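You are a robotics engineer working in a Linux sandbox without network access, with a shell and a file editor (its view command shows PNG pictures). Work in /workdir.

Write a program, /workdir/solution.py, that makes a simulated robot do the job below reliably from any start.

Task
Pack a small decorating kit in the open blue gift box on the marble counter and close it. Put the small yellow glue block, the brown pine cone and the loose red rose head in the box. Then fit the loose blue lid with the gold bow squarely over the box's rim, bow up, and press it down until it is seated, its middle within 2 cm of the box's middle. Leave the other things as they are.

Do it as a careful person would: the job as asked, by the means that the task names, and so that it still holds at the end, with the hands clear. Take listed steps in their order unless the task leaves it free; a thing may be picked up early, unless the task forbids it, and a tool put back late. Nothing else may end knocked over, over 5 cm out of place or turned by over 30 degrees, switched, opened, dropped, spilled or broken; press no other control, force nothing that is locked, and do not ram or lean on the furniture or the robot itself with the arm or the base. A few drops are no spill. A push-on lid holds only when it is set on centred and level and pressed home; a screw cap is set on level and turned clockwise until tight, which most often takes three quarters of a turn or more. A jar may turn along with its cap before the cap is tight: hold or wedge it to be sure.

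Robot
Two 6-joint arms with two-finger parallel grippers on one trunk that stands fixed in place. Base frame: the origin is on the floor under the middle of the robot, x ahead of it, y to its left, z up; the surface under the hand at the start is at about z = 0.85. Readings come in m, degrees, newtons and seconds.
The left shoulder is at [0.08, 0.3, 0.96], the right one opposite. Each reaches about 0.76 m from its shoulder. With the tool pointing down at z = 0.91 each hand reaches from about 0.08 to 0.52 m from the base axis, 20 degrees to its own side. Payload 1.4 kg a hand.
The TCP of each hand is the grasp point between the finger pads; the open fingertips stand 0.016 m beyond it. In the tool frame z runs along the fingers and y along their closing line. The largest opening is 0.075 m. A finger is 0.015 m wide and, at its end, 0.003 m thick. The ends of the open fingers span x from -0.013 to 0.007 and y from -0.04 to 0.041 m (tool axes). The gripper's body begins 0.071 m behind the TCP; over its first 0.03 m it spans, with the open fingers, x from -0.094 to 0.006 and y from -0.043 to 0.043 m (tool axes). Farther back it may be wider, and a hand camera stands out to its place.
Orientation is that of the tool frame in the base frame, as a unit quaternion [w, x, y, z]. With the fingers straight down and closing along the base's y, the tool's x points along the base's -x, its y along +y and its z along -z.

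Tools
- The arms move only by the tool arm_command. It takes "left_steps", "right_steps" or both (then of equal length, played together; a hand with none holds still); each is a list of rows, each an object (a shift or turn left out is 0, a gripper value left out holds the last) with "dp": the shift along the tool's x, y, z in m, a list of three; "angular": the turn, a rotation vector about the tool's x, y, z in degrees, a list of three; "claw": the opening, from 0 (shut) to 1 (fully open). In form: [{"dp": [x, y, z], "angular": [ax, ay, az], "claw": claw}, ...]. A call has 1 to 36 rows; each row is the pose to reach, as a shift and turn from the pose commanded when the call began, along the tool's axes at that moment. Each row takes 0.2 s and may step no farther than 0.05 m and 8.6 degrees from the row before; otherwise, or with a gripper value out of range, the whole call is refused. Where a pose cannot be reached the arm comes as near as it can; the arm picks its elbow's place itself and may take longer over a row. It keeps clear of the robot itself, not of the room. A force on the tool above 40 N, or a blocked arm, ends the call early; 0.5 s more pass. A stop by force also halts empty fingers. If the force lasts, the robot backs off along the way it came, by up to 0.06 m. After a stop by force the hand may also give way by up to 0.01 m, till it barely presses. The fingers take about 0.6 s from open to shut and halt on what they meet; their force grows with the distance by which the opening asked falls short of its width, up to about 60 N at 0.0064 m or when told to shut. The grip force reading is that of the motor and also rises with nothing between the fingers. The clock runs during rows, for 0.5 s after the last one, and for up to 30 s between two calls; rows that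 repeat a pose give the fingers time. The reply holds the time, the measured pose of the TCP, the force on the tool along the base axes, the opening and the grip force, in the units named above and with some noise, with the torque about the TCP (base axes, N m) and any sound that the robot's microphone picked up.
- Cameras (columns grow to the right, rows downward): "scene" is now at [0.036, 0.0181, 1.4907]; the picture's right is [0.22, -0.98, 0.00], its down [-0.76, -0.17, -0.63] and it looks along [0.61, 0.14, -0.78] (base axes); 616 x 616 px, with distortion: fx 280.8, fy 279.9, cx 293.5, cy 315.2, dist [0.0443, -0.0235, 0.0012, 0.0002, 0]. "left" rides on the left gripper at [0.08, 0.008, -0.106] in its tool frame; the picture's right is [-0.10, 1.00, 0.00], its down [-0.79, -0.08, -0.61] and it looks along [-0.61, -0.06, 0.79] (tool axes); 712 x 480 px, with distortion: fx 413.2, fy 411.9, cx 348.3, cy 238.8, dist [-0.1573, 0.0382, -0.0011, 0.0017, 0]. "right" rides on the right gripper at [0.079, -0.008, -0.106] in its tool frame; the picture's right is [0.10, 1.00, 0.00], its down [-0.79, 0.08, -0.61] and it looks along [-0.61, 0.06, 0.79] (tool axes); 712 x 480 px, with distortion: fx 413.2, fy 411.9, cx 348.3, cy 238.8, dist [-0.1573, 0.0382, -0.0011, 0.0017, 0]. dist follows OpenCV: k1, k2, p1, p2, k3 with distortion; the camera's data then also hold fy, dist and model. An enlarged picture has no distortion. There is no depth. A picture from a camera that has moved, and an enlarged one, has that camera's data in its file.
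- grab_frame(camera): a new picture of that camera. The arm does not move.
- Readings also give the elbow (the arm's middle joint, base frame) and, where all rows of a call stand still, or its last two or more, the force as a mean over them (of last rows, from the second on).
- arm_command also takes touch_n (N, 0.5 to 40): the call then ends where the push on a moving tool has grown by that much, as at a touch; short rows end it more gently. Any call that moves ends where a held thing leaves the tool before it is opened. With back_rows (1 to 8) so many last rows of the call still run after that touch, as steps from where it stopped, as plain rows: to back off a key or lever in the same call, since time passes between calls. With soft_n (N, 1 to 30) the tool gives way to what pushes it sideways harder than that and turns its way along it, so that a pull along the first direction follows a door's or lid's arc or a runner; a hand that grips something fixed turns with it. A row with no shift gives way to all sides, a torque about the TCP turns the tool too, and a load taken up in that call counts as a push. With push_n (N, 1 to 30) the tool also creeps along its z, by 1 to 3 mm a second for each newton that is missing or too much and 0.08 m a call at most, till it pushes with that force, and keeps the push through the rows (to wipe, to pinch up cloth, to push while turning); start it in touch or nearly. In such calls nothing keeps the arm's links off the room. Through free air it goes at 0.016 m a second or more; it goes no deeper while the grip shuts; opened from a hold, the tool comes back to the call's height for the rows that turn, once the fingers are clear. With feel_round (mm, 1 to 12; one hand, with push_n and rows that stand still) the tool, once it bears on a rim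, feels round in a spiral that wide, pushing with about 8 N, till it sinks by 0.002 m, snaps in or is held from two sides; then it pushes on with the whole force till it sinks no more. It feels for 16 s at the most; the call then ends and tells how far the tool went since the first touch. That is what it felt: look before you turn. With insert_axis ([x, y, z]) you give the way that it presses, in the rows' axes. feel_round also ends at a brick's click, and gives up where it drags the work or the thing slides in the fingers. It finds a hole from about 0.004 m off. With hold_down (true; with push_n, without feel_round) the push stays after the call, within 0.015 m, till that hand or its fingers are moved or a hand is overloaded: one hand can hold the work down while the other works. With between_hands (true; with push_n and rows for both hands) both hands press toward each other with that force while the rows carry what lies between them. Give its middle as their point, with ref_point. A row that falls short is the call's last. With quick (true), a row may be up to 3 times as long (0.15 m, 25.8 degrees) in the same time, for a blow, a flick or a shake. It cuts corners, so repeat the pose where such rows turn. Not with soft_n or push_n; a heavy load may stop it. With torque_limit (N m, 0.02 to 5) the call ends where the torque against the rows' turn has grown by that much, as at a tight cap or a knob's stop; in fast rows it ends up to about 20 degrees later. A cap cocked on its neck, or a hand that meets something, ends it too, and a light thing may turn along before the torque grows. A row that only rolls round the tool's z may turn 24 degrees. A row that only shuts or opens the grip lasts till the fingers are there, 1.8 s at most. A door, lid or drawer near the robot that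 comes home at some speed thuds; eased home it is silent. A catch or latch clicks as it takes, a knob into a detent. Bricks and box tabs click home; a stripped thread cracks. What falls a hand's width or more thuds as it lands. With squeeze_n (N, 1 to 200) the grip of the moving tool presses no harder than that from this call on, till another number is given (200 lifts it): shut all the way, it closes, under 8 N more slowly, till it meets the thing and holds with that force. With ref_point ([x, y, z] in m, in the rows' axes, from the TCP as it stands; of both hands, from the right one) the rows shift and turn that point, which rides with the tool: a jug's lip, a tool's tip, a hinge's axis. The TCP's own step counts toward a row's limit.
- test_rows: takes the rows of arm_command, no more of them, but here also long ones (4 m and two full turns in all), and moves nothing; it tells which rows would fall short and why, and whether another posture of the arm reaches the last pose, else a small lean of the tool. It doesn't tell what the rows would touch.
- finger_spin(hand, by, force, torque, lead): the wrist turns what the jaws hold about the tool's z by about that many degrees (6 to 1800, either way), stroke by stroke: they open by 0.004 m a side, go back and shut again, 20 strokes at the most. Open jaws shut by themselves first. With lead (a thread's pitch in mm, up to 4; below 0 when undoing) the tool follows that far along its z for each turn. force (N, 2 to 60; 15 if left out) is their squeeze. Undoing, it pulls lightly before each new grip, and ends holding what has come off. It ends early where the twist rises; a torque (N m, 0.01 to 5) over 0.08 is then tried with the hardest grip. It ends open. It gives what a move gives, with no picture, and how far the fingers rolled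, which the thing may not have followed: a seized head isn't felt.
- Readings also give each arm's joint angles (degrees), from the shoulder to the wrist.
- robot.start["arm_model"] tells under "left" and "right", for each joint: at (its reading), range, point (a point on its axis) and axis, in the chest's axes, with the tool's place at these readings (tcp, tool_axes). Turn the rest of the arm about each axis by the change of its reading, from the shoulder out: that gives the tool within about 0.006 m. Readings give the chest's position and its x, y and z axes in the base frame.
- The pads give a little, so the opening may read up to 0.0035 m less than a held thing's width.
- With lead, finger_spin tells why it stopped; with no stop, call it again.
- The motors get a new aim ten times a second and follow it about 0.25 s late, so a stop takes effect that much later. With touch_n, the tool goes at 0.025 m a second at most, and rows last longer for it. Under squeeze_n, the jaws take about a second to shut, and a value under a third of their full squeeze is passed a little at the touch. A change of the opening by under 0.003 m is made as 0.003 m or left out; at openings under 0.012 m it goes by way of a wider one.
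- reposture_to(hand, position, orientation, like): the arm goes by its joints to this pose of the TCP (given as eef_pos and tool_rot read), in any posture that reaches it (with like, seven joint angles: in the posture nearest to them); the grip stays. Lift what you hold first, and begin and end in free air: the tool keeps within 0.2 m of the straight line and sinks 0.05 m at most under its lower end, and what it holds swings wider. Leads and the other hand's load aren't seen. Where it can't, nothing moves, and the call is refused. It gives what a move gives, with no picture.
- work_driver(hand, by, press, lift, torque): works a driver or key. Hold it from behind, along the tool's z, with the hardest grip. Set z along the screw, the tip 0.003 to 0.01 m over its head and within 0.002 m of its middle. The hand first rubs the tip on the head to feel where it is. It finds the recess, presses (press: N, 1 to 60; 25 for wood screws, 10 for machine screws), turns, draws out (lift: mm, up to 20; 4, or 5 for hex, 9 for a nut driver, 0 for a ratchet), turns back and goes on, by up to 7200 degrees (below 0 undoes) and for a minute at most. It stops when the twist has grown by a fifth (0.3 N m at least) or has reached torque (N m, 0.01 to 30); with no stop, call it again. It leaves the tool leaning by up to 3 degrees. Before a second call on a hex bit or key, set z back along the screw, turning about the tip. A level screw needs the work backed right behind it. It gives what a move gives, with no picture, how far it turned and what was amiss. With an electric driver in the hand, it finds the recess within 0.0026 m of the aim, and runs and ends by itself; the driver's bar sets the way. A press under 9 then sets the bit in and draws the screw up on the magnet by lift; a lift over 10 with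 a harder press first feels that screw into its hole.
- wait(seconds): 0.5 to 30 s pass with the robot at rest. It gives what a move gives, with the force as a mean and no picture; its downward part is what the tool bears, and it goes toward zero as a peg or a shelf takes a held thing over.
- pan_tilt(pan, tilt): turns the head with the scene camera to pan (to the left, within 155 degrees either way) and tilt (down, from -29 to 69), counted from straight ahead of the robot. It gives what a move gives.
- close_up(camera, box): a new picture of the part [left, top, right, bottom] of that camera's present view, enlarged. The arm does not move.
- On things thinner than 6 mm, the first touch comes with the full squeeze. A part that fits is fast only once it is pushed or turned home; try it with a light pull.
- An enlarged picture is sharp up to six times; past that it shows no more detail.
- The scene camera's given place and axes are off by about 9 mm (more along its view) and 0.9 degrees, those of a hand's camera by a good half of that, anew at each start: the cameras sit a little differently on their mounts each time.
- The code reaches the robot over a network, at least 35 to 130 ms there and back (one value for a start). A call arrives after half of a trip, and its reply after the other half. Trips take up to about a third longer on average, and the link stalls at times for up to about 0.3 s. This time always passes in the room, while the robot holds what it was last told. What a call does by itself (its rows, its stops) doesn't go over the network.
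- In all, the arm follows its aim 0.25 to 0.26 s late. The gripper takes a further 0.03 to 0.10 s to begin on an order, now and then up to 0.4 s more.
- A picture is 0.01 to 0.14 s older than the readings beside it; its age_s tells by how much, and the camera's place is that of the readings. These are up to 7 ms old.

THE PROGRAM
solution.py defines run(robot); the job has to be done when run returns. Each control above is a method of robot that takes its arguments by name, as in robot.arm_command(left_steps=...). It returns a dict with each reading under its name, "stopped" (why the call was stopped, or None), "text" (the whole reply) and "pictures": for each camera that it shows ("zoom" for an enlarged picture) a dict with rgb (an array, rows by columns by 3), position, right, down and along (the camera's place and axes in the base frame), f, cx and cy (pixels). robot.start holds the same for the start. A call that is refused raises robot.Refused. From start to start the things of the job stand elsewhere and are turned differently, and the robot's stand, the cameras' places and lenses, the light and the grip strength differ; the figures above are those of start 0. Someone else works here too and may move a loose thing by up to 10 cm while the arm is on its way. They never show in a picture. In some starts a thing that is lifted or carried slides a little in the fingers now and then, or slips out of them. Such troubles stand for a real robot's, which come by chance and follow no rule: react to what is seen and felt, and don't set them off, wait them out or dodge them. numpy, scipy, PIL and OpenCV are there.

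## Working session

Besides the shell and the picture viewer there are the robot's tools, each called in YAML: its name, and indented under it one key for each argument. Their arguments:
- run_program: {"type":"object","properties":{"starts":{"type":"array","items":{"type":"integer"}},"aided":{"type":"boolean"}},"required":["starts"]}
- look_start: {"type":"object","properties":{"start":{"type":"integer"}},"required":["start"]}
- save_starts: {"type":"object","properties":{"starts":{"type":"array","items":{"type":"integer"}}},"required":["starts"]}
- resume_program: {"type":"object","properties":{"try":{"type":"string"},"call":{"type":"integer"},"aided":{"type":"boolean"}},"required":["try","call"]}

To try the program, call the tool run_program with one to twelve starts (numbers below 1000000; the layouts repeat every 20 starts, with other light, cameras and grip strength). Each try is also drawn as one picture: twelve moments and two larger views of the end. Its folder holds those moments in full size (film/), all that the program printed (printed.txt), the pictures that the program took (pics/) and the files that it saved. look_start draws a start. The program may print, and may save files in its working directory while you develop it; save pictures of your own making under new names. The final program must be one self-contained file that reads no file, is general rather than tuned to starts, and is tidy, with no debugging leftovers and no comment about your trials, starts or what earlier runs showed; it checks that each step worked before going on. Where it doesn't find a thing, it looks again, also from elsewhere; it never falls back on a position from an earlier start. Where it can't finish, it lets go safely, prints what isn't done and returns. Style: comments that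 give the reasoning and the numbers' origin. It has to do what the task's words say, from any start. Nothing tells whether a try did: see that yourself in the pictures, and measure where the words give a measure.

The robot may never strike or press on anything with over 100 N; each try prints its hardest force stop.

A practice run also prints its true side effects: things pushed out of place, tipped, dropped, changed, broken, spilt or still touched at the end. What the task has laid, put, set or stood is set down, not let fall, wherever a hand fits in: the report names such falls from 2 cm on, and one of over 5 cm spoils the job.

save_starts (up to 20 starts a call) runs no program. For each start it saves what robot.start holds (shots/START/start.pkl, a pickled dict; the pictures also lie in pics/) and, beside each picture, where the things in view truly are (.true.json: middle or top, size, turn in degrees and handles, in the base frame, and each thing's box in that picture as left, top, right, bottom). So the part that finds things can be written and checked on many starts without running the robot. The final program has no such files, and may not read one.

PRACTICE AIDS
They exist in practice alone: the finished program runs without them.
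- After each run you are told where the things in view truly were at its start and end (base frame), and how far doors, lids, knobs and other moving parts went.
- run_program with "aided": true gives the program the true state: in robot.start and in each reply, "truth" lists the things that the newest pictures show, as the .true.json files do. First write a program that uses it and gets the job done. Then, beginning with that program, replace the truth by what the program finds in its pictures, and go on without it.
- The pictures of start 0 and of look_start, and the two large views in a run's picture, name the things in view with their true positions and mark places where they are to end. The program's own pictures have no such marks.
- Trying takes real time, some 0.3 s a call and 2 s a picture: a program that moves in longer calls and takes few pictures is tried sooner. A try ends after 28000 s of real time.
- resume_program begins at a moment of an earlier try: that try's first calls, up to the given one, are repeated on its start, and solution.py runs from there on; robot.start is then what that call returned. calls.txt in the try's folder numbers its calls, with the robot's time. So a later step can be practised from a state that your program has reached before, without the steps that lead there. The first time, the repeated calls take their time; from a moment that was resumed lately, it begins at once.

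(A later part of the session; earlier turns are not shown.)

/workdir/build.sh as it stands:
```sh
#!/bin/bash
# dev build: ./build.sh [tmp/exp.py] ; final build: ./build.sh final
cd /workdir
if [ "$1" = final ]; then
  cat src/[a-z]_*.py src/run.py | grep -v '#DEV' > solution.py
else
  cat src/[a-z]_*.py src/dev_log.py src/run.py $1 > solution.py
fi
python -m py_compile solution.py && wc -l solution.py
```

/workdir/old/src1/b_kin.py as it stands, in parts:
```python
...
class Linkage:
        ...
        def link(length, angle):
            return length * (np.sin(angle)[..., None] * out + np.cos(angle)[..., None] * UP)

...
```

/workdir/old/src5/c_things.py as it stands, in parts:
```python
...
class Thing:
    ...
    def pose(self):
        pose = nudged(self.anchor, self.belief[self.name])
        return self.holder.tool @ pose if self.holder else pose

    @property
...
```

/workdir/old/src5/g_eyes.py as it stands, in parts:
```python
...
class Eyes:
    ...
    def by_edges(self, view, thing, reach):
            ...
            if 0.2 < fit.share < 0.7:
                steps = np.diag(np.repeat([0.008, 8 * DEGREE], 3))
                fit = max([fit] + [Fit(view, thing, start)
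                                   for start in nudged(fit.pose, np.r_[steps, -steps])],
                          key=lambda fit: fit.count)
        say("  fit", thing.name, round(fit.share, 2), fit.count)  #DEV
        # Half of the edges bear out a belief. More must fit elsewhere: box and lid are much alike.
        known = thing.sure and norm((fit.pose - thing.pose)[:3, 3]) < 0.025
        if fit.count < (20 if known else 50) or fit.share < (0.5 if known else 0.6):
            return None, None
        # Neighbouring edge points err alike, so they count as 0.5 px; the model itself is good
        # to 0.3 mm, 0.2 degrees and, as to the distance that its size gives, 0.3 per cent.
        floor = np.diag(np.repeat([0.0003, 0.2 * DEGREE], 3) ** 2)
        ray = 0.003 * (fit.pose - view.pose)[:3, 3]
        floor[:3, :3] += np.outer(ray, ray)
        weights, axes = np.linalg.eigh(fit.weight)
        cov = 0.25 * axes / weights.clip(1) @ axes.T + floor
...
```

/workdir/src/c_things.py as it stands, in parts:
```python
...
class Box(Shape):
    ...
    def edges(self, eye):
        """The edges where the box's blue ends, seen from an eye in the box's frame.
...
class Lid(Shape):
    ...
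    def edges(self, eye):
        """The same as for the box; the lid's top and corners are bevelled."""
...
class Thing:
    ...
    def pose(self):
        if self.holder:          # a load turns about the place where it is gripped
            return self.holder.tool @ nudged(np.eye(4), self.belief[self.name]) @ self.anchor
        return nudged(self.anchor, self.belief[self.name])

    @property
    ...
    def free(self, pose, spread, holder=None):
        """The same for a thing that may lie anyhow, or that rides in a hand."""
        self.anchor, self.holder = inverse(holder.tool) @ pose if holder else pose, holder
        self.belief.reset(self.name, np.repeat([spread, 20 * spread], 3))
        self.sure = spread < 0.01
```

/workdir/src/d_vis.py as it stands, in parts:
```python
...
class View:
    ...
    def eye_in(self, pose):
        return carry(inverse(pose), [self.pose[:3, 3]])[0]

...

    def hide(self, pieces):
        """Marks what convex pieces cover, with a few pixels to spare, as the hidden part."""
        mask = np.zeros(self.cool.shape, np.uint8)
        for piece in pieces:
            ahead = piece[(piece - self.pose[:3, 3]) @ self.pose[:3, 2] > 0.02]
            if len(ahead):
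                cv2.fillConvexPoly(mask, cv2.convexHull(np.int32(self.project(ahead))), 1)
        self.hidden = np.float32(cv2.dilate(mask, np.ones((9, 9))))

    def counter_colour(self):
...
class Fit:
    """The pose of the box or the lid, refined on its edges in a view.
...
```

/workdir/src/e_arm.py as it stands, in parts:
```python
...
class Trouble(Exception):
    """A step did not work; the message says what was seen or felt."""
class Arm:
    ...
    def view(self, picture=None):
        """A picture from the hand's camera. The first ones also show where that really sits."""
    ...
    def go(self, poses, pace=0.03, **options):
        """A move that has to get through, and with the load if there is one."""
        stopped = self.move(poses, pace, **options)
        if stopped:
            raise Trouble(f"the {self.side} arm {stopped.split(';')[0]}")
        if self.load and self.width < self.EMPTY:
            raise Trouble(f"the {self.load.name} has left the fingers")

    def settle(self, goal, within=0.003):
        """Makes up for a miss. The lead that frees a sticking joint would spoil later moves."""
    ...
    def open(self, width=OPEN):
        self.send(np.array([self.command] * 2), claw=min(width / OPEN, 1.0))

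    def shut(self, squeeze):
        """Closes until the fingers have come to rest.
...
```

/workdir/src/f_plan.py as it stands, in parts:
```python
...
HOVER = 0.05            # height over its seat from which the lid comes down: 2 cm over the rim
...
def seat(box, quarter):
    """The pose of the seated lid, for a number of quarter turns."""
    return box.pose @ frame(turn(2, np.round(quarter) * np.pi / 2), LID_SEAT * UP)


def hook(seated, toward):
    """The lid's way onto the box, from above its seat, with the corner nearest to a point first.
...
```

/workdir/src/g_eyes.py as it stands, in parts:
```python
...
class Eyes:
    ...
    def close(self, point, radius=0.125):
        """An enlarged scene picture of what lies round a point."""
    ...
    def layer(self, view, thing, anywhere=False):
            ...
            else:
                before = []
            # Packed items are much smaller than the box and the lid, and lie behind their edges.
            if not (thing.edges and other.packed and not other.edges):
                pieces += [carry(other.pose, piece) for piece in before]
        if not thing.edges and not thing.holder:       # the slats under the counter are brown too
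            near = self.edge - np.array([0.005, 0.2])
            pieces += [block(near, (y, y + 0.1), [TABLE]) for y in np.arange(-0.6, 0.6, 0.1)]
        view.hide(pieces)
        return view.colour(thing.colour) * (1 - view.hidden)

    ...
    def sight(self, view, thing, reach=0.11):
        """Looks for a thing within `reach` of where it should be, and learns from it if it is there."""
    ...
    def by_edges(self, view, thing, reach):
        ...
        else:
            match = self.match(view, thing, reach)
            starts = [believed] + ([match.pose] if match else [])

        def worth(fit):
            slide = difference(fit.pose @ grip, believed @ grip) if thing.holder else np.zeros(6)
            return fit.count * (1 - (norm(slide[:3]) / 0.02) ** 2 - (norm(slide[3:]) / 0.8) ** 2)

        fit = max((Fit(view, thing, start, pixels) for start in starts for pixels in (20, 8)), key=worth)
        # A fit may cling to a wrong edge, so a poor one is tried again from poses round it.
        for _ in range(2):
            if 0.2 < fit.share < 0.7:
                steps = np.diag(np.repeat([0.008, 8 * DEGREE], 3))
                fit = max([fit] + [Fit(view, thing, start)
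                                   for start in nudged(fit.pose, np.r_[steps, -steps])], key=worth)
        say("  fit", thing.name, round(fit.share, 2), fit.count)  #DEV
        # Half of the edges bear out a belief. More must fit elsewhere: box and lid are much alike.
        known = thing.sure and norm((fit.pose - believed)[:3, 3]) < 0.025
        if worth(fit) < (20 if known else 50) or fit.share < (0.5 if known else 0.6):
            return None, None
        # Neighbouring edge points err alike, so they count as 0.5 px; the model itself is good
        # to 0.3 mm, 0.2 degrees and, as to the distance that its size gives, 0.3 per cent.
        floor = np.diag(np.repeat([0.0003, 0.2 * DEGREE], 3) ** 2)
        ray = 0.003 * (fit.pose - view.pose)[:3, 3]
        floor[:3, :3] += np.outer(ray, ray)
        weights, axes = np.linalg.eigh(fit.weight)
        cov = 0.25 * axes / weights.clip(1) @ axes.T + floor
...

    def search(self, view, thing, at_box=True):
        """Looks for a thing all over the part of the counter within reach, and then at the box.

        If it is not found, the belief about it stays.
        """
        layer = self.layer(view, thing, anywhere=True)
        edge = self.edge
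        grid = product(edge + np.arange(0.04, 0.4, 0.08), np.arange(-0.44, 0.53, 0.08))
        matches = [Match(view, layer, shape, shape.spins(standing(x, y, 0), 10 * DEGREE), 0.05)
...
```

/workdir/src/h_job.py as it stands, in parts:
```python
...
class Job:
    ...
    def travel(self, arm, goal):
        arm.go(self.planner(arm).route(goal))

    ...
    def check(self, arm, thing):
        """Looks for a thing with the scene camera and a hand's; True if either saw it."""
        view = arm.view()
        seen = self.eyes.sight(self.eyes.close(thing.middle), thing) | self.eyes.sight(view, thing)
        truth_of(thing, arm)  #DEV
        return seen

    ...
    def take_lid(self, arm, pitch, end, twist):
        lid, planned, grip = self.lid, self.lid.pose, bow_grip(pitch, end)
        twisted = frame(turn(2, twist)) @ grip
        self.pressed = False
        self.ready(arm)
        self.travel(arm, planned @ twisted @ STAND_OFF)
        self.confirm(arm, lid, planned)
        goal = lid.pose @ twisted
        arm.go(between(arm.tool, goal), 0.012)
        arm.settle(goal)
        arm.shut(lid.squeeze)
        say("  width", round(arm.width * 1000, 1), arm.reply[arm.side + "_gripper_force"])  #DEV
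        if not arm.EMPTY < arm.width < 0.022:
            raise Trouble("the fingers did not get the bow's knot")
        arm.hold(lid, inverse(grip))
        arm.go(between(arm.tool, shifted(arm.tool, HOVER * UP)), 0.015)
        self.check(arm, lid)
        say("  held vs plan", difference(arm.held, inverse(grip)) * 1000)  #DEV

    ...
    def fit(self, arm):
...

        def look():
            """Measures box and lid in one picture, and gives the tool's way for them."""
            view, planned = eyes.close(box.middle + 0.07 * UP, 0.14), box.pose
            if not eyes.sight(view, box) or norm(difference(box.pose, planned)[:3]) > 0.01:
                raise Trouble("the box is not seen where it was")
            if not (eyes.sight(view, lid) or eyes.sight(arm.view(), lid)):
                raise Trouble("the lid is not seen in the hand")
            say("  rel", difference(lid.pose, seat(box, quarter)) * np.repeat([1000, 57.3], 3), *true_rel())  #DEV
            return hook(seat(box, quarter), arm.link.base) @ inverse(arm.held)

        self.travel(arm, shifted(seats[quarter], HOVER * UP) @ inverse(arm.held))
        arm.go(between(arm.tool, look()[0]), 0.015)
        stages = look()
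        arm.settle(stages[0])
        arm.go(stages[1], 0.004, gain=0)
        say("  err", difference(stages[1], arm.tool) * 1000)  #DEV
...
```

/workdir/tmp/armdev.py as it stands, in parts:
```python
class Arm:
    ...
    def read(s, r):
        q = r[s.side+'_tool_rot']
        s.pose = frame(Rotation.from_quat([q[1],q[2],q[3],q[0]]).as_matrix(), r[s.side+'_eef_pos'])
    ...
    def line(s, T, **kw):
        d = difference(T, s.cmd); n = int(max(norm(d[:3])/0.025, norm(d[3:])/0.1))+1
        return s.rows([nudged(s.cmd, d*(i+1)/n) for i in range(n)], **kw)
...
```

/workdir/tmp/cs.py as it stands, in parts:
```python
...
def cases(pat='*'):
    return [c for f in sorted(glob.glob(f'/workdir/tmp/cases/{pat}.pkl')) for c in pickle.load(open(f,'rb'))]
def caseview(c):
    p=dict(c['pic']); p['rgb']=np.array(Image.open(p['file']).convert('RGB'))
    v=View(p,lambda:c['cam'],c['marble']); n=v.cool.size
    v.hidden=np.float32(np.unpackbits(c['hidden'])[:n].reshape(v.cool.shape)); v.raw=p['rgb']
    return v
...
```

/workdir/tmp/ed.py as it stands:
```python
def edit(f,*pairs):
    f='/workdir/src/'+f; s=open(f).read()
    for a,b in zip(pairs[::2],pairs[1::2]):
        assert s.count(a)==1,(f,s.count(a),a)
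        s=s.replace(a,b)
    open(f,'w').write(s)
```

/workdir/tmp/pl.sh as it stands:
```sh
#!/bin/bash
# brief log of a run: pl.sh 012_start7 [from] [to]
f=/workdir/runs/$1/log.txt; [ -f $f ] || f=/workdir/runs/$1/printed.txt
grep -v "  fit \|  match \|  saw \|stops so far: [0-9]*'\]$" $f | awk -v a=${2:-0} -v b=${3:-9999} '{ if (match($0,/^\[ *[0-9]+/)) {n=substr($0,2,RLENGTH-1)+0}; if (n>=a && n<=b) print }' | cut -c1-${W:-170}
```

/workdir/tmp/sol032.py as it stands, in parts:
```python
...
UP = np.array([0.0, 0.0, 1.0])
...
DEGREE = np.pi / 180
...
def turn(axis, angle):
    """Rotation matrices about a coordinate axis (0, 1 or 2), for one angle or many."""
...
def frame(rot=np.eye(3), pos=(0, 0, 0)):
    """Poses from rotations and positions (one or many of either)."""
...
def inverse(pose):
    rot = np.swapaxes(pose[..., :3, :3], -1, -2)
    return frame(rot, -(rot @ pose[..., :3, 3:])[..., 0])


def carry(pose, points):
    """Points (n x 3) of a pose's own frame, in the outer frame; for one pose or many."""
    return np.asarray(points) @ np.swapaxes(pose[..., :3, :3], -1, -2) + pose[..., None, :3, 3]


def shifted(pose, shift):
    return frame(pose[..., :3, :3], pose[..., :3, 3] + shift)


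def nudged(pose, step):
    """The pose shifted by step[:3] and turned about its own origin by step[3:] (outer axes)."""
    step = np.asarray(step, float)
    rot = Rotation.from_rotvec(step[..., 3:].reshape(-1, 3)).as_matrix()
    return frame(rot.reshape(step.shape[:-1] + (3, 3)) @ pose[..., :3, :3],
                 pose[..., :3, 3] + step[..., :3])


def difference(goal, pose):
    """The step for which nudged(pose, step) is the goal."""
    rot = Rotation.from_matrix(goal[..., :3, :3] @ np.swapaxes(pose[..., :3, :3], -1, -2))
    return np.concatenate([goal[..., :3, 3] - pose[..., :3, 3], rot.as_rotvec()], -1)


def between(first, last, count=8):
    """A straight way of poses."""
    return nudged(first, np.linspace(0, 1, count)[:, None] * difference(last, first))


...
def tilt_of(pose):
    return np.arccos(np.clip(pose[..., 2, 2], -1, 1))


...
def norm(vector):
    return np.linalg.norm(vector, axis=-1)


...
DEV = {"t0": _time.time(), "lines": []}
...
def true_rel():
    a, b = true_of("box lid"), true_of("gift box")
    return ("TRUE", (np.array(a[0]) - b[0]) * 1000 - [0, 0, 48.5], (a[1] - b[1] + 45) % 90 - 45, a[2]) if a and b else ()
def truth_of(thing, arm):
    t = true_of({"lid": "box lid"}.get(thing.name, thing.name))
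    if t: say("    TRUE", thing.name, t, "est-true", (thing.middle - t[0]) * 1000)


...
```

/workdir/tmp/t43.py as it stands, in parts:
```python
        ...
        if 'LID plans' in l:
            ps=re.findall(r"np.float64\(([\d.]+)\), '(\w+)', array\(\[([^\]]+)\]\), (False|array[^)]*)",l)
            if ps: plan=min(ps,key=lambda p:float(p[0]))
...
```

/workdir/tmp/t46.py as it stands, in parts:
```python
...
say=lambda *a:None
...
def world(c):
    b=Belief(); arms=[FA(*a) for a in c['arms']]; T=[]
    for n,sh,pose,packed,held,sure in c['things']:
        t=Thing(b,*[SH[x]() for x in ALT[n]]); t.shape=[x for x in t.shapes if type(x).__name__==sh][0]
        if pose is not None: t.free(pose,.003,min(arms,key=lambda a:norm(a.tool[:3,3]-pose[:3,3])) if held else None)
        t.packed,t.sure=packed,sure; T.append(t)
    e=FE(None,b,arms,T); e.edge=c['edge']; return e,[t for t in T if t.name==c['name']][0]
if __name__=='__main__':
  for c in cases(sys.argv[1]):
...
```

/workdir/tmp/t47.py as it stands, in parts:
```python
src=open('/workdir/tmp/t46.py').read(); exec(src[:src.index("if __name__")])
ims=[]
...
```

View /workdir/tmp/m.png

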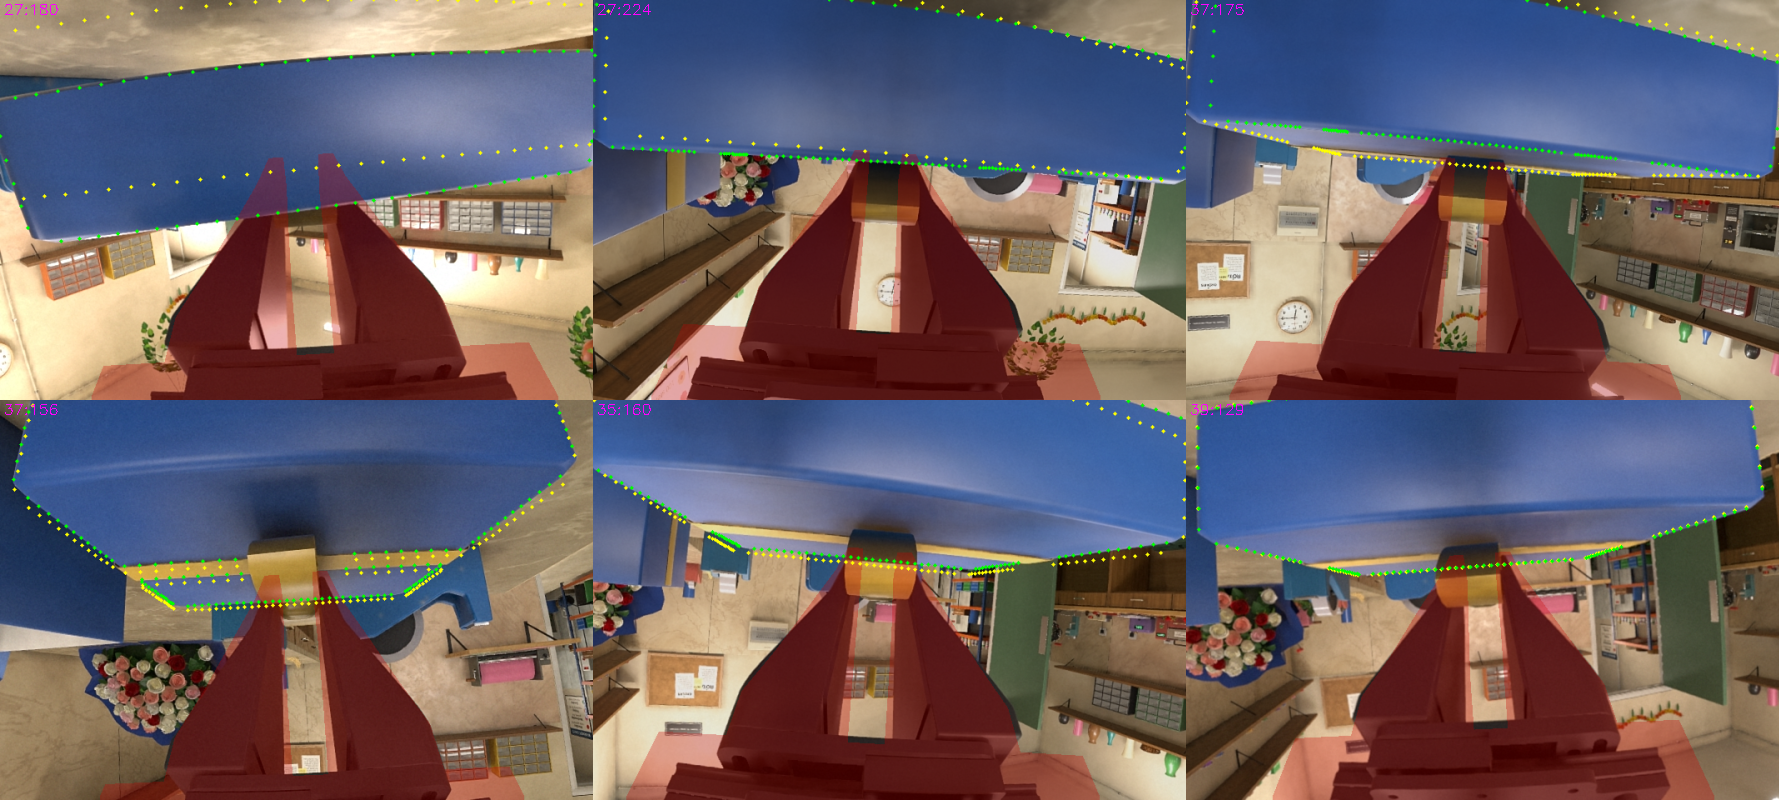

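```bash
cd /workdir; cp old/src5/g_eyes.py old/src5/c_things.py src/; python - <<'E'
exec(open('/workdir/tmp/ed.py').read())
edit('c_things.py','''        pose = nudged(self.anchor, self.belief[self.name])
        return self.holder.tool @ pose if self.holder else pose
''','''        if self.holder:          # a load turns about the place where it is gripped
            return self.holder.tool @ nudged(np.eye(4), self.belief[self.name]) @ self.anchor
        return nudged(self.anchor, self.belief[self.name])
''')
edit('g_eyes.py','''        fit = max((Fit(view, thing, start, pixels) for start in starts for pixels in (20, 8)),
                  key=lambda fit: fit.count)
''','''
        def worth(fit):
            """The edge points that fit. A held lid cannot be far off: its knot is 17 mm long."""
            return fit.count * (1 - bool(thing.holder) * (norm((fit.pose - thing.pose)[:3, 3]) / 0.02) ** 2)

        fit = max((Fit(view, thing, start, pixels) for start in starts for pixels in (20, 8)), key=worth)
''','''                                   for start in nudged(fit.pose, np.r_[steps, -steps])],
                          key=lambda fit: fit.count)
''','''                                   for start in nudged(fit.pose, np.r_[steps, -steps])], key=worth)
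''','''        if fit.count < (20''','''        if worth(fit) < (20''','''    def search(self''','''    def follow_tip(self, view, lid):
        """Notes it if the held lid has tipped about the closing line, too far for a fit of edges.

        Of the tips that the pads allow, the one is taken whose outline holds most of the blue.
        """
        layer, tool, tips = self.layer(view, lid), lid.holder.tool, np.arange(-30, 31, 2) * DEGREE
        poses = tool @ frame(turn(1, tips)) @ inverse(tool) @ lid.pose
        best = np.argmax([np.sum(layer * view.cover([carry(pose, lid.bulk)])) for pose in poses])
        say("  tip", round(np.degrees(tips[best])))  #DEV
        if abs(tips[best]) > 5 * DEGREE:
            lid.free(poses[best], 0.003, lid.holder)

    def search(self''')
edit('d_vis.py','''    def hide(self, pieces):
        """Marks what convex pieces cover, with a few pixels to spare, as the hidden part."""
''','''    def cover(self, pieces):
        """A layer that is 1 where convex pieces appear."""
''','''        self.hidden = np.float32(cv2.dilate(mask, np.ones((9, 9))))
''','''        return mask
''')
edit('g_eyes.py','''        view.hide(pieces)
''','''        view.hidden = np.float32(cv2.dilate(view.cover(pieces), np.ones((9, 9))))
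''')
E
cat > tmp/t48.py <<'E'
src=open('/workdir/tmp/t46.py').read(); exec(src[:src.index("if __name__")])
for c in cases('032*'):
    if 'arms' not in c or c['name']!='lid' or not c['held'] or 'dist' not in c['pic']: continue
    v=caseview(c); e,t=world(c); log=[]; say=lambda *a:log.append(a); t0=time.time()
    e.follow_tip(v,t); print(c['run'][9:],c['n'],log,round(v.eye_in(c['pose'])[2]*1000),c['all']['box lid']['tilt'],round(np.degrees(tilt_of(t.pose))),'%.2f'%(time.time()-t0))
E
python tmp/t48.py; python tmp/t46.py '032_start*' | sed 's/np.float64//g; s/array//g' | grep -v gift
```

```text
20 132 [('  tip', -2)] 120 0 1 0.03
20 161 [('  tip', -2)] 93 12 12 0.03
24 128 [('  tip', -2)] 112 0 0 0.03
27 180 [('  tip', 8)] 25 14 8 0.03
27 184 [('  tip', 6)] 25 13 6 0.03
27 189 [('  tip', 6)] 25 13 6 0.03
27 194 [('  tip', 6)] 25 13 6 0.03
27 224 [('  tip', 2)] 29 1 1 0.03
28 173 [('  tip', -2)] 148 0 0 0.03
28 192 [('  tip', 0)] 51 1 1 0.03
31 160 [('  tip', -2)] 122 0 0 0.03
35 141 [('  tip', -2)] 104 1 1 0.03
35 160 [('  tip', 2)] 49 1 0 0.03
37 156 [('  tip', 2)] 72 0 0 0.03
37 175 [('  tip', 2)] 37 1 1 0.03
39 129 [('  tip', 0)] 47 1 0 0.03
20 133 lid z (0.89, 109) (([-3.6, -2.3,  4.8]), (0.6)) 0 0.1s
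20 132 lid h (0.86, 76) (([ 0.4, -0.1, -1.2]), (0.5)) 0 0.1s
20 135 lid z (0.69, 71) (([ 0. ,  2.6, -2.1]), (1.4)) 1 0.9s
20 137 lid z (0.44, 39) NONE 8 0.8s
20 162 lid z (0.95, 89) (([-0.8, -2.3,  2.2]), (12.0)) 12 0.1s
20 161 lid h (0.79, 77) (([ 0.6,  1. , -0. ]), (11.8)) 12 0.1s
20 164 lid z (0.63, 60) (([-2. ,  0.4, -0.7]), (1.5)) 1 0.8s
20 166 lid z (0.51, 44) (([ 4.7,  0.5, -6.7]), (10.0)) 9 0.8s
24 129 lid z (0.99, 91) (([-0.7, -1.3,  3. ]), (0.2)) 0 0.1s
24 128 lid h (0.77, 76) (([ 0.6, -0.1, -0.2]), (0.1)) 0 0.1s
24 131 lid z (0.81, 101) (([1.1, 4. , 0.3]), (1.6)) 2 0.1s
24 133 lid z (0.57, 55) (([-1. , -0.2,  0.4]), (8.1)) 8 0.8s
27 181 lid z (1.0, 24) (([3.3, 3.6, 3.9]), (0.5)) 14 0.0s
27 183 lid z (0.81, 29) (([ 8.7, -0.6, -0.3]), (1.6)) 13 0.3s
27 188 lid z (0.74, 26) (([5.1, 0.2, 4.3]), (1.1)) 13 0.1s
27 193 lid z (0.76, 26) (([5.2, 0.3, 4.4]), (1.2)) 13 0.1s
27 225 lid z (0.91, 21) (([-1.3,  2. , -1.2]), (2.3)) 1 0.0s
27 227 lid z (0.91, 61) (([-3.3,  2.7,  2.1]), (0.5)) 0 0.1s
27 229 lid z (0.82, 50) (([-0.3, -2.3, -0.2]), (8.4)) 8 0.1s
28 174 lid z (0.89, 102) (([ 0.4, -1.9,  3. ]), (0.1)) 0 0.1s
28 173 lid h (0.82, 75) (([ 1.9,  0.4, -1.3]), (0.2)) 0 0.1s
28 193 lid z (0.88, 63) (([-1.9,  2.7,  0.2]), (1.2)) 1 0.1s
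28 195 lid z (0.89, 72) (([-0.4,  1.4,  4.9]), (0.5)) 1 0.1s
28 197 lid z (0.61, 51) (([-6.9, -0.6,  6.3]), (7.3)) 9 0.7s
31 161 lid z (0.86, 100) (([-1.3, -2. ,  2.7]), (0.3)) 0 0.1s
31 160 lid h (0.79, 76) (([ 0.8, -1.6, -0.2]), (0.5)) 0 0.1s
31 163 lid z (0.76, 88) (([-0.6, -0.7, -0.3]), (0.4)) 0 0.1s
31 165 lid z (0.75, 70) (([-1.7, -2. ,  0.6]), (8.3)) 8 0.1s
35 142 lid z (0.99, 117) (([-1.8,  1.6,  2.6]), (0.6)) 1 0.1s
35 141 lid h (0.76, 75) (([ 2.2, -2.1, -0.3]), (0.7)) 1 0.1s
35 161 lid z (0.95, 55) (([-5.6,  1.9, -1.2]), (1.2)) 1 0.1s
35 163 lid z (0.81, 72) (([-5.7,  5.2,  1.7]), (1.4)) 1 0.1s
35 165 lid z (0.7, 63) (([-1.6,  0.1,  0.7]), (8.3)) 8 0.1s
37 157 lid z (0.96, 88) (([-4.1,  0.6, -1.5]), (0.4)) 0 0.1s
37 156 lid h (0.65, 71) (([-0.5, -0.2, -2.4]), (0.2)) 0 0.7s
37 176 lid z (0.89, 64) (([-1.7,  3.1,  0.5]), (1.3)) 1 0.1s
37 178 lid z (0.83, 74) (([0.2, 1. , 0.6]), (0.6)) 1 0.1s
37 180 lid z (0.79, 68) (([-0.8, -0.7,  0.6]), (8.0)) 8 0.1s
39 130 lid z (0.84, 61) (([-2.6, -0.8,  1.3]), (0.7)) 1 0.1s
39 132 lid z (0.81, 86) (([1.8, 5.1, 0.5]), (0.9)) 1 0.1s
39 134 lid z (0.65, 69) (([-0.8, -0.1, -0.4]), (8.0)) 8 0.7s
```

```bash
cd /workdir; cat > tmp/t49.py <<'E'
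import glob,re,numpy as np,sys
np.set_printoptions(suppress=True,precision=1,linewidth=200)
for f in sorted(glob.glob('/workdir/runs/%s_start*/log.txt'%(sys.argv[1] if len(sys.argv)>1 else '0[123]*'))):
    out=[]
    for l in open(f):
        m=re.search(r'rel \[([^\]]+)\] TRUE \[([^\]]+)\] (\S+) (\S+)',l)
        if m:
            e=np.array(m.group(1).split(),float); t=np.array(m.group(2).split(),float)
            c=e[:3]+26*np.radians([e[4],-e[3],0]); out.append('%s y%4.1f'%(c-t,e[5]-float(m.group(3))))
    if out: print(f.split('/')[-2].ljust(12),' | '.join(o.ljust(26) for o in out))
E
python tmp/t49.py
```

```text
015_start0   [-2.2 -0.5  2. ] y-0.7     | [-1.9 -0.7  1.9] y-0.0    
015_start15  [-1.9 -0.6  0.4] y-0.5     | [-2.8  2.2  2.7] y-1.2    
015_start7   [-0.9  0.6  1. ] y 0.9     | [-1.4 -1.9  1.3] y-1.5    
015_start8   [-0.3  0.5 -0.2] y 0.3     | [-1.8  1.3  0.9] y-0.2    
016_start17  [-2.  -0.   1.3] y 0.1     | [-2.  -0.4  1.3] y-0.1    
016_start25  [-1.8  0.1  0.2] y 0.9     | [-0.4 -0.1  0.5] y-0.3    
016_start26  [-2.4 -0.4  2.7] y 0.4     | [-1.4 -0.2  2.4] y-0.0    
016_start30  [-1.5  0.5  1.7] y 0.9     | [-1.5  0.   1.3] y 1.1    
016_start32  [-1.8 -0.3  1.6] y 0.0     | [-1.6 -1.   1.5] y-0.1    
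016_start4   [-1.5 -0.7  1.4] y 0.4     | [-2.2 -0.1  1.9] y 0.9    
016_start7   [-1.4  0.4  1.4] y 0.5     | [-1.5  0.1  1.4] y-0.4    
020_start21  [-1.7 -0.6  1.7] y-0.3     | [-1.1  0.2  1.7] y-0.4    
020_start29  [-1.9  0.5  0.7] y 0.4     | [-1.8 -0.1  2.1] y 0.1     | [-1.1 -1.4  0.9] y 0.1     | [-2.2 -1.1  2.2] y 0.3    
020_start32  [-3.  -1.1  1.6] y-0.0     | [-2.2 -1.5  1.3] y 0.1    
020_start33  [-1.6 -0.2  1.8] y 0.1     | [-1.3  0.3  2.1] y 0.4    
020_start34  [ 0.2  0.7 -0.2] y 0.2     | [-0.1 -0.1  0.3] y 0.3    
020_start36  [-2.4  0.4  0.2] y-0.1     | [-2.5  0.5  2.5] y-0.1    
020_start7   [-6.2 -2.8  5.1] y 5.9     | [-3.3  0.5  4.2] y-0.3    
032_start20  [-1.7 -0.2  2. ] y-0.8     | [  7.   -1.5 -12.3] y-0.6  | [-1.2 -0.2  1.3] y 0.8     | [-0.2 -1.3  1.3] y 0.6    
032_start22  [-2.1 -0.3  2.2] y-0.2     | [-1.4  0.   1.4] y-0.1    
032_start24  [-1.5  0.2  1.3] y-0.2     | [-1.6 -0.   1.5] y 0.1    
032_start27  [-1.8  0.7  1.5] y-0.3     | [-2.4  1.   2.8] y 0.2    
032_start28  [-3.1 -0.1  1.6] y 0.3     | [-2.9  0.8  2.1] y-0.3    
032_start31  [-0.8  0.7  0.5] y 0.1     | [-0.8  0.2  0.9] y-0.4    
032_start35  [-0.2  0.7  0.4] y-1.0     | [-2.5  3.5  2.5] y-0.6    
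032_start37  [-0.9 -0.1  0.8] y 0.2     | [-1.5 -1.1  0.5] y 0.9    
032_start38  [-2.   0.5  2.3] y 0.5     | [-1.5  0.5  2.2] y 0.1    
032_start39  [-1.9  1.1  1.3] y-0.1     | [-0.2 -0.3 -0.9] y-0.3    
```

```bash
cd /workdir; python - <<'E'
exec(open('/workdir/tmp/ed.py').read())
edit('g_eyes.py','''        layer, tool, tips = self.layer(view, lid), lid.holder.tool, np.arange(-30, 31, 2) * DEGREE
''','''        layer, tool = self.layer(view, lid, anywhere=True), lid.holder.tool
        tips = np.arange(-30, 31, 2) * DEGREE
''')
edit('h_job.py','''        view = arm.view()
        seen = self.eyes.sight(self.eyes.close(thing.middle), thing)''','''        view = arm.view()
        if arm.load is thing is self.lid:
            self.eyes.follow_tip(view, thing)
        seen = self.eyes.sight(self.eyes.close(thing.middle), thing)''','''        arm.shut(lid.squeeze)
        say("  width"''','''        arm.shut(lid.squeeze)
        if abs(twist) > 10 * DEGREE:       # as the lid turns to the fingers it may also tip
            arm.open(0.03)
            arm.shut(lid.squeeze)
        say("  width"''','''        def look():
            """Measures box and lid in one picture, and gives the tool's way for them."""
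            view, planned = eyes.close(box.middle + 0.07 * UP, 0.14), box.pose
            if not eyes.sight(view, box) or norm(difference(box.pose, planned)[:3]) > 0.01:
                raise Trouble("the box is not seen where it was")
            if not (eyes.sight(view, lid) or eyes.sight(arm.view(), lid)):
                raise Trouble("the lid is not seen in the hand")
            say("  rel", difference(lid.pose, seat(box, quarter)) * np.repeat([1000, 57.3], 3), *true_rel())  #DEV
            return hook(seat(box, quarter), arm.link.base) @ inverse(arm.held)

        self.travel(arm, shifted(seats[quarter], HOVER * UP) @ inverse(arm.held))
        arm.go(between(arm.tool, look()[0]), 0.015)
        stages = look()
        arm.settle(stages[0])
''','''        # Over the seat, one picture shows box and lid, so the camera's own error drops out. A
        # second round makes up for what the first one found.
        for _ in range(2):
            self.travel(arm, shifted(seat(box, quarter), HOVER * UP) @ inverse(arm.held))
            own, planned = arm.view(), box.pose
            eyes.follow_tip(own, lid)
            view = eyes.close(box.middle + 0.07 * UP, 0.14)
            if not eyes.sight(view, box) or norm((box.pose - planned)[:3, 3]) > 0.01:
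                raise Trouble("the box is not seen where it was")
            if not (eyes.sight(view, lid) or eyes.sight(own, lid)):
                raise Trouble("the lid is not seen in the hand")
            say("  rel", difference(lid.pose, seat(box, quarter)) * np.repeat([1000, 57.3], 3), *true_rel())  #DEV
        stages = hook(seat(box, quarter), arm.link.base) @ inverse(arm.held)
        arm.go(between(arm.tool, stages[0]), 0.015)
        arm.settle(stages[0])
        eyes.close(box.middle + 0.07 * UP, 0.14); say("  rel", difference(lid.pose, seat(box, quarter)) * np.repeat([1000, 57.3], 3), *true_rel())  #DEV
''')
E
sed -n '/def fit/,/# ---- trouble/p' src/h_job.py | head -24; python tmp/t48.py | cut -d' ' -f1-5 | tr '\n' ';'; W=200 tmp/pl.sh 032_start37 95 150 | grep -v "TRUE gift"
```

```text
    def fit(self, arm):
        lid, box, eyes = self.lid, self.box, self.eyes
        seats = np.array([seat(box, quarter) for quarter in range(4)])
        costs = self.planner(arm).bow_ways(seats, inverse(arm.held), lid)
        quarter = costs.argmin()
        say("FIT costs", costs)  #DEV
        if costs.min() > 2 * Planner.FAILS:
            raise Trouble("the lid does not go onto the box as it is held")

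        # Over the seat, one picture shows box and lid, so the camera's own error drops out. A
        # second round makes up for what the first one found.
        for _ in range(2):
            self.travel(arm, shifted(seat(box, quarter), HOVER * UP) @ inverse(arm.held))
            own, planned = arm.view(), box.pose
            eyes.follow_tip(own, lid)
            view = eyes.close(box.middle + 0.07 * UP, 0.14)
            if not eyes.sight(view, box) or norm((box.pose - planned)[:3, 3]) > 0.01:
                raise Trouble("the box is not seen where it was")
            if not (eyes.sight(view, lid) or eyes.sight(own, lid)):
                raise Trouble("the lid is not seen in the hand")
            say("  rel", difference(lid.pose, seat(box, quarter)) * np.repeat([1000, 57.3], 3), *true_rel())  #DEV
        stages = hook(seat(box, quarter), arm.link.base) @ inverse(arm.held)
        arm.go(between(arm.tool, stages[0]), 0.015)
        arm.settle(stages[0])
20 132 [('  tip',;20 161 [('  tip',;24 128 [('  tip',;27 180 [('  tip',;27 184 [('  tip',;27 189 [('  tip',;27 194 [('  tip',;27 224 [('  tip',;28 173 [('  tip',;28 192 [('  tip',;31 160 [('  tip',;35 141 [('  tip',;35 160 [('  tip',;37 156 [('  tip',;37 175 [('  tip',;39 129 [('  tip',;[ 95 sz]     TRUE pine cone ([0.614, -0.017, 0.882], -118.0, 0, [0.854, 0.91]) est-true [ 16.8   2.5 -11. ]
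[100 s]   search pine cone [(0.0, [490.0, -440.0]), (0.0, [490.0, -440.0]), (0.0, [490.0, -360.0])]
[102 sz]   search pine cone [(0.0, [490.0, -440.0]), (0.0, [490.0, -440.0]), (0.0, [490.0, -360.0])]
[103 sz]   search pine cone [(0.0, [490.0, -440.0]), (0.0, [490.0, -440.0]), (0.0, [490.0, -360.0])]
[104 sz]   search pine cone [(0.0, [490.0, -440.0]), (0.0, [490.0, -440.0]), (0.0, [490.0, -360.0])]
[107 r] PEEK right 34 29
[107 r]   search pine cone [(0.0, [490.0, -440.0]), (0.0, [490.0, -440.0]), (0.0, [490.0, -360.0])]
[112 sz] PICK rose head Rose right cost 2.3 9.8 width 75 tilt 41
[115 sz]     TRUE rose head ([0.617, -0.241, 0.867], 69.0, 0, [0.85, 0.885]) est-true [1.1 5.  0. ]
[118 sz]     TRUE rose head ([0.617, -0.241, 0.867], 69.0, 0, [0.85, 0.885]) est-true [1.3 5.1 0. ]
[119 sz]   err [-0.4 -0.1 -2.  -0.5  5.7  1.2]
[119 sz]   err [-0.4 -0.1 -2.  -0.5  5.7  1.2]
[121 sz]   width 35.1 1.0
[124 sz]     TRUE rose head ([0.622, -0.233, 0.991], 67.0, 0, [0.974, 1.009]) est-true [-1.8  4.4  1.6]
[124 sz] DROP rose head cost 5.3 uv [32.3 35.7] turn/tip/bank [-6.7 12.3 -7.1] fall 10 tilt 52
[128 sz]   err [ 0.9  0.3  2.4 -0.6 -4.1  0. ]
[129 sz]   err [ 0.6  0.3 -0.7  3.3 -3.2  1.4] [-4.0, -2.5, 0.1] 35.1
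[130 sz]   err [ 0.3 -1.  -2.6 -4.8  4.   4.7] [-14.1, -7.2, -2.3] 35.1
[131 sz]   err [ 2.7 -0.1  2.1  5.4 -5.7 -4.1] [-8.2, -3.6, -1.5] 35.1
[132 sz]   err [ 1.1  0.5  1.9  0.3 -8.3  5.5] [-8.9, -3.1, 0.3] 35.1
[133 sz]     TRUE rose head ([0.67, -0.01, 0.877], 97.0, 13, [0.854, 0.9]) est-true [-2.6  2.6  1.2]
[138 sz]     TRUE rose head ([0.683, -0.012, 0.872], 94.0, 29, [0.845, 0.898]) est-true [-6.5  4.9 -1. ]
[140 s]   search glue block [(0.0, [484.0, -440.0]), (0.0, [484.0, -440.0]), (0.0, [484.0, -360.0])]
[140 s]   search pine cone [(0.0, [484.0, -440.0]), (0.0, [484.0, -440.0]), (0.0, [484.0, -360.0])]
[140 s]   search rose head [(0.0, [484.0, -440.0]), (0.0, [484.0, -360.0]), (0.0, [484.0, -280.0])]
[142 sz] LID plans [(np.float64(138.4), 'left', array([63. , -0.1, -0. ]), False), (np.float64(29.3), 'right', array([63. , -0.2, 38.7]), False), (np.float64(5.8), 'left', array([37.9, -0.3, -1.1]), a
[148 sz] LID plans [(np.float64(157.7), 'left', array([63. , -0.3,  0. ]), False), (np.float64(29.4), 'right', array([63. , -0.3, 38.8]), False), (np.float64(5.8), 'left', array([39. ,  0.3, -0.8]), a
```

```bash
cd /workdir; grep -h -c "not to be seen" runs/032*/printed.txt | tr '\n' ' '; echo; for r in runs/032*; do echo $r $(grep -h "Mishap\|not to be" $r/printed.txt | cut -c1-70 | tr '\n' '|'); done; W=200 tmp/pl.sh 032_start37 66 96 | grep -v "TRUE gift"; python tmp/t48.py | cut -c1-60 | tr '\n' ';'
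```

```text
0 0 0 0 0 0 0 0 0 0 
runs/032_start20
runs/032_start22 Mishap: the gift box has moved.|Mishap: the pine cone has moved.|Mishap: the right arm stopped in row 3 (right hand): the held thing le|Mishap: the right arm stopped in row 5 (right hand): the held thing le|
runs/032_start24
runs/032_start27 Mishap: the right arm stopped in row 8 (right hand): the held thing le|Mishap: the lid is not seen where it was.|Mishap: the lid is not seen in the hand.|Mishap: the lid is not seen in the hand.|Mishap: the lid is not seen in the hand.|Mishap: the lid is not seen where it was.|
runs/032_start28 Mishap: the right arm stopped in row 10 (right hand): the held thing l|Mishap: the right arm stopped in row 9 (right hand): the held thing le|
runs/032_start31 Mishap: the fingers missed the pine cone.|Mishap: the pine cone has moved.|
runs/032_start35
runs/032_start37 Mishap: the pine cone has moved.|Mishap: the hand does not get down into the box.|
runs/032_start38
runs/032_start39
[ 68 sz]     TRUE pine cone ([0.619, -0.174, 1.002], -127.0, 11, [0.968, 1.035]) est-true [  6.4  -1.2 -13. ]
[ 68 sz] DROP pine cone cost 7.3 uv [16.5 32. ] turn/tip/bank [ 2.1 13.7  1.1] fall 10 tilt 51
[ 72 sz]   err [ 1.3 -0.3 -2.8 -6.8  2.5 -1.5]
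[ 73 sz]   err [-1.7 -0.7 -2.8 -3.9 11.8 -0.5] [-8.2, -1.7, -1.5] 30.3
[ 74 sz]   err [ 1.1 -0.6 -2.2 -2.1  3.4  0.5] [-6.1, -3.2, -0.3] 30.3
[ 75 sz]   err [ 1.2  0.8 -1.7 -1.2 -0.3  2. ] [-5.3, -3.1, -0.2] 30.3
[ 76 sz]   err [ -2.8   0.3 -13.  -10.8  23.6   0.8] [-6.3, -3.3, 0.8] 30.0
[ 76 sz] MISHAP the hand does not get down into the box
[ 81 sz]     TRUE pine cone ([0.624, -0.027, 1.03], -114.0, 13, [0.996, 1.063]) est-true [ 9.9  4.5 -6.3]
[ 81 sz] DROP pine cone cost 7.2 uv [-9.4 31.7] turn/tip/bank [-6.6  3.4  7.4] fall 12 tilt 43
[ 85 sz]   err [ 0.5 -0.5 -0.9  2.3  0.1 -1.2]
[ 86 sz]   err [ 0.6 -0.7 -0.9 -4.4  2.7 -0.1] [0.3, 0.3, 0.9] 30.0
[ 87 sz]   err [ 0.7 -0.9 -1.7 -0.4  3.8 -1.4] [-9.5, -3.6, -2.3] 29.9
[ 88 sz]   err [ 0.7  0.2 -2.3 -0.5  0.9  5.8] [-5.9, -3.0, -1.7] 29.9
[ 89 sz]   err [ 0.8 -0.2 -2.8  1.3  4.5  2.4] [-8.0, -3.2, -1.6] 29.9
[ 90 sz]     TRUE pine cone ([0.623, -0.023, 0.895], -124.0, 18, [0.86, 0.93]) est-true [ 7.4  6.1 -6.8]
[ 95 sz]     TRUE pine cone ([0.614, -0.017, 0.882], -118.0, 0, [0.854, 0.91]) est-true [ 16.8   2.5 -11. ]
20 132 [('  tip', -2)] 120 0 1 0.03;20 161 [('  tip', -2)] 93 12 12 0.03;24 128 [('  tip', -2)] 112 0 0 0.03;27 180 [('  tip', 8)] 25 14 8 0.03;27 184 [('  tip', 6)] 25 13 6 0.03;27 189 [('  tip', 6)] 25 13 6 0.03;27 194 [('  tip', 6)] 25 13 6 0.03;27 224 [('  tip', 2)] 29 1 1 0.03;28 173 [('  tip', -2)] 148 0 0 0.03;28 192 [('  tip', 0)] 51 1 1 0.03;31 160 [('  tip', -2)] 122 0 0 0.03;35 141 [('  tip', -2)] 104 1 1 0.03;35 160 [('  tip', 2)] 49 1 0 0.03;37 156 [('  tip', -4)] 72 0 0 0.03;37 175 [('  tip', 2)] 37 1 1 0.03;39 129 [('  tip', 0)] 47 1 0 0.03;
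```

```bash
cd /workdir; python - <<'E'
exec(open('/workdir/tmp/ed.py').read())
edit('h_job.py','''        if arm.load is thing is self.lid:
            self.eyes.follow_tip(view, thing)
''','','''        self.check(arm, lid)
        say("  held vs plan"''','''        self.eyes.sight_held(arm.view(), lid)
        self.eyes.close(lid.middle); truth_of(lid, arm)  #DEV
        say("  held vs plan"''','''            own, planned = arm.view(), box.pose
            eyes.follow_tip(own, lid)
''','''            seen, planned = eyes.sight_held(arm.view(), lid), box.pose
''','''(eyes.sight(view, lid) or eyes.sight(own, lid))''','''(eyes.sight(view, lid) or seen)''')
edit('g_eyes.py','''    def follow_tip(self, view, lid):
        """Notes it if the held lid has tipped about the closing line, too far for a fit of edges.

        Of the tips that the pads allow, the one is taken whose outline holds most of the blue.
        """
''','''    def sight_held(self, view, lid):
        """Looks at the lid with the camera of the hand that holds it; True if its edges fit.

        If not, it may have tipped about the closing line. Of the tips that the pads allow, the
        one is then taken whose outline holds most of the blue; that is good to about 5 degrees.
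        """
        if self.sight(view, lid):
            return True
''','''            lid.free(poses[best], 0.003, lid.holder)
''','''            lid.free(poses[best], 0.003, lid.holder)
        return False
''')
E
./build.sh
```

```text
1953 solution.py
```

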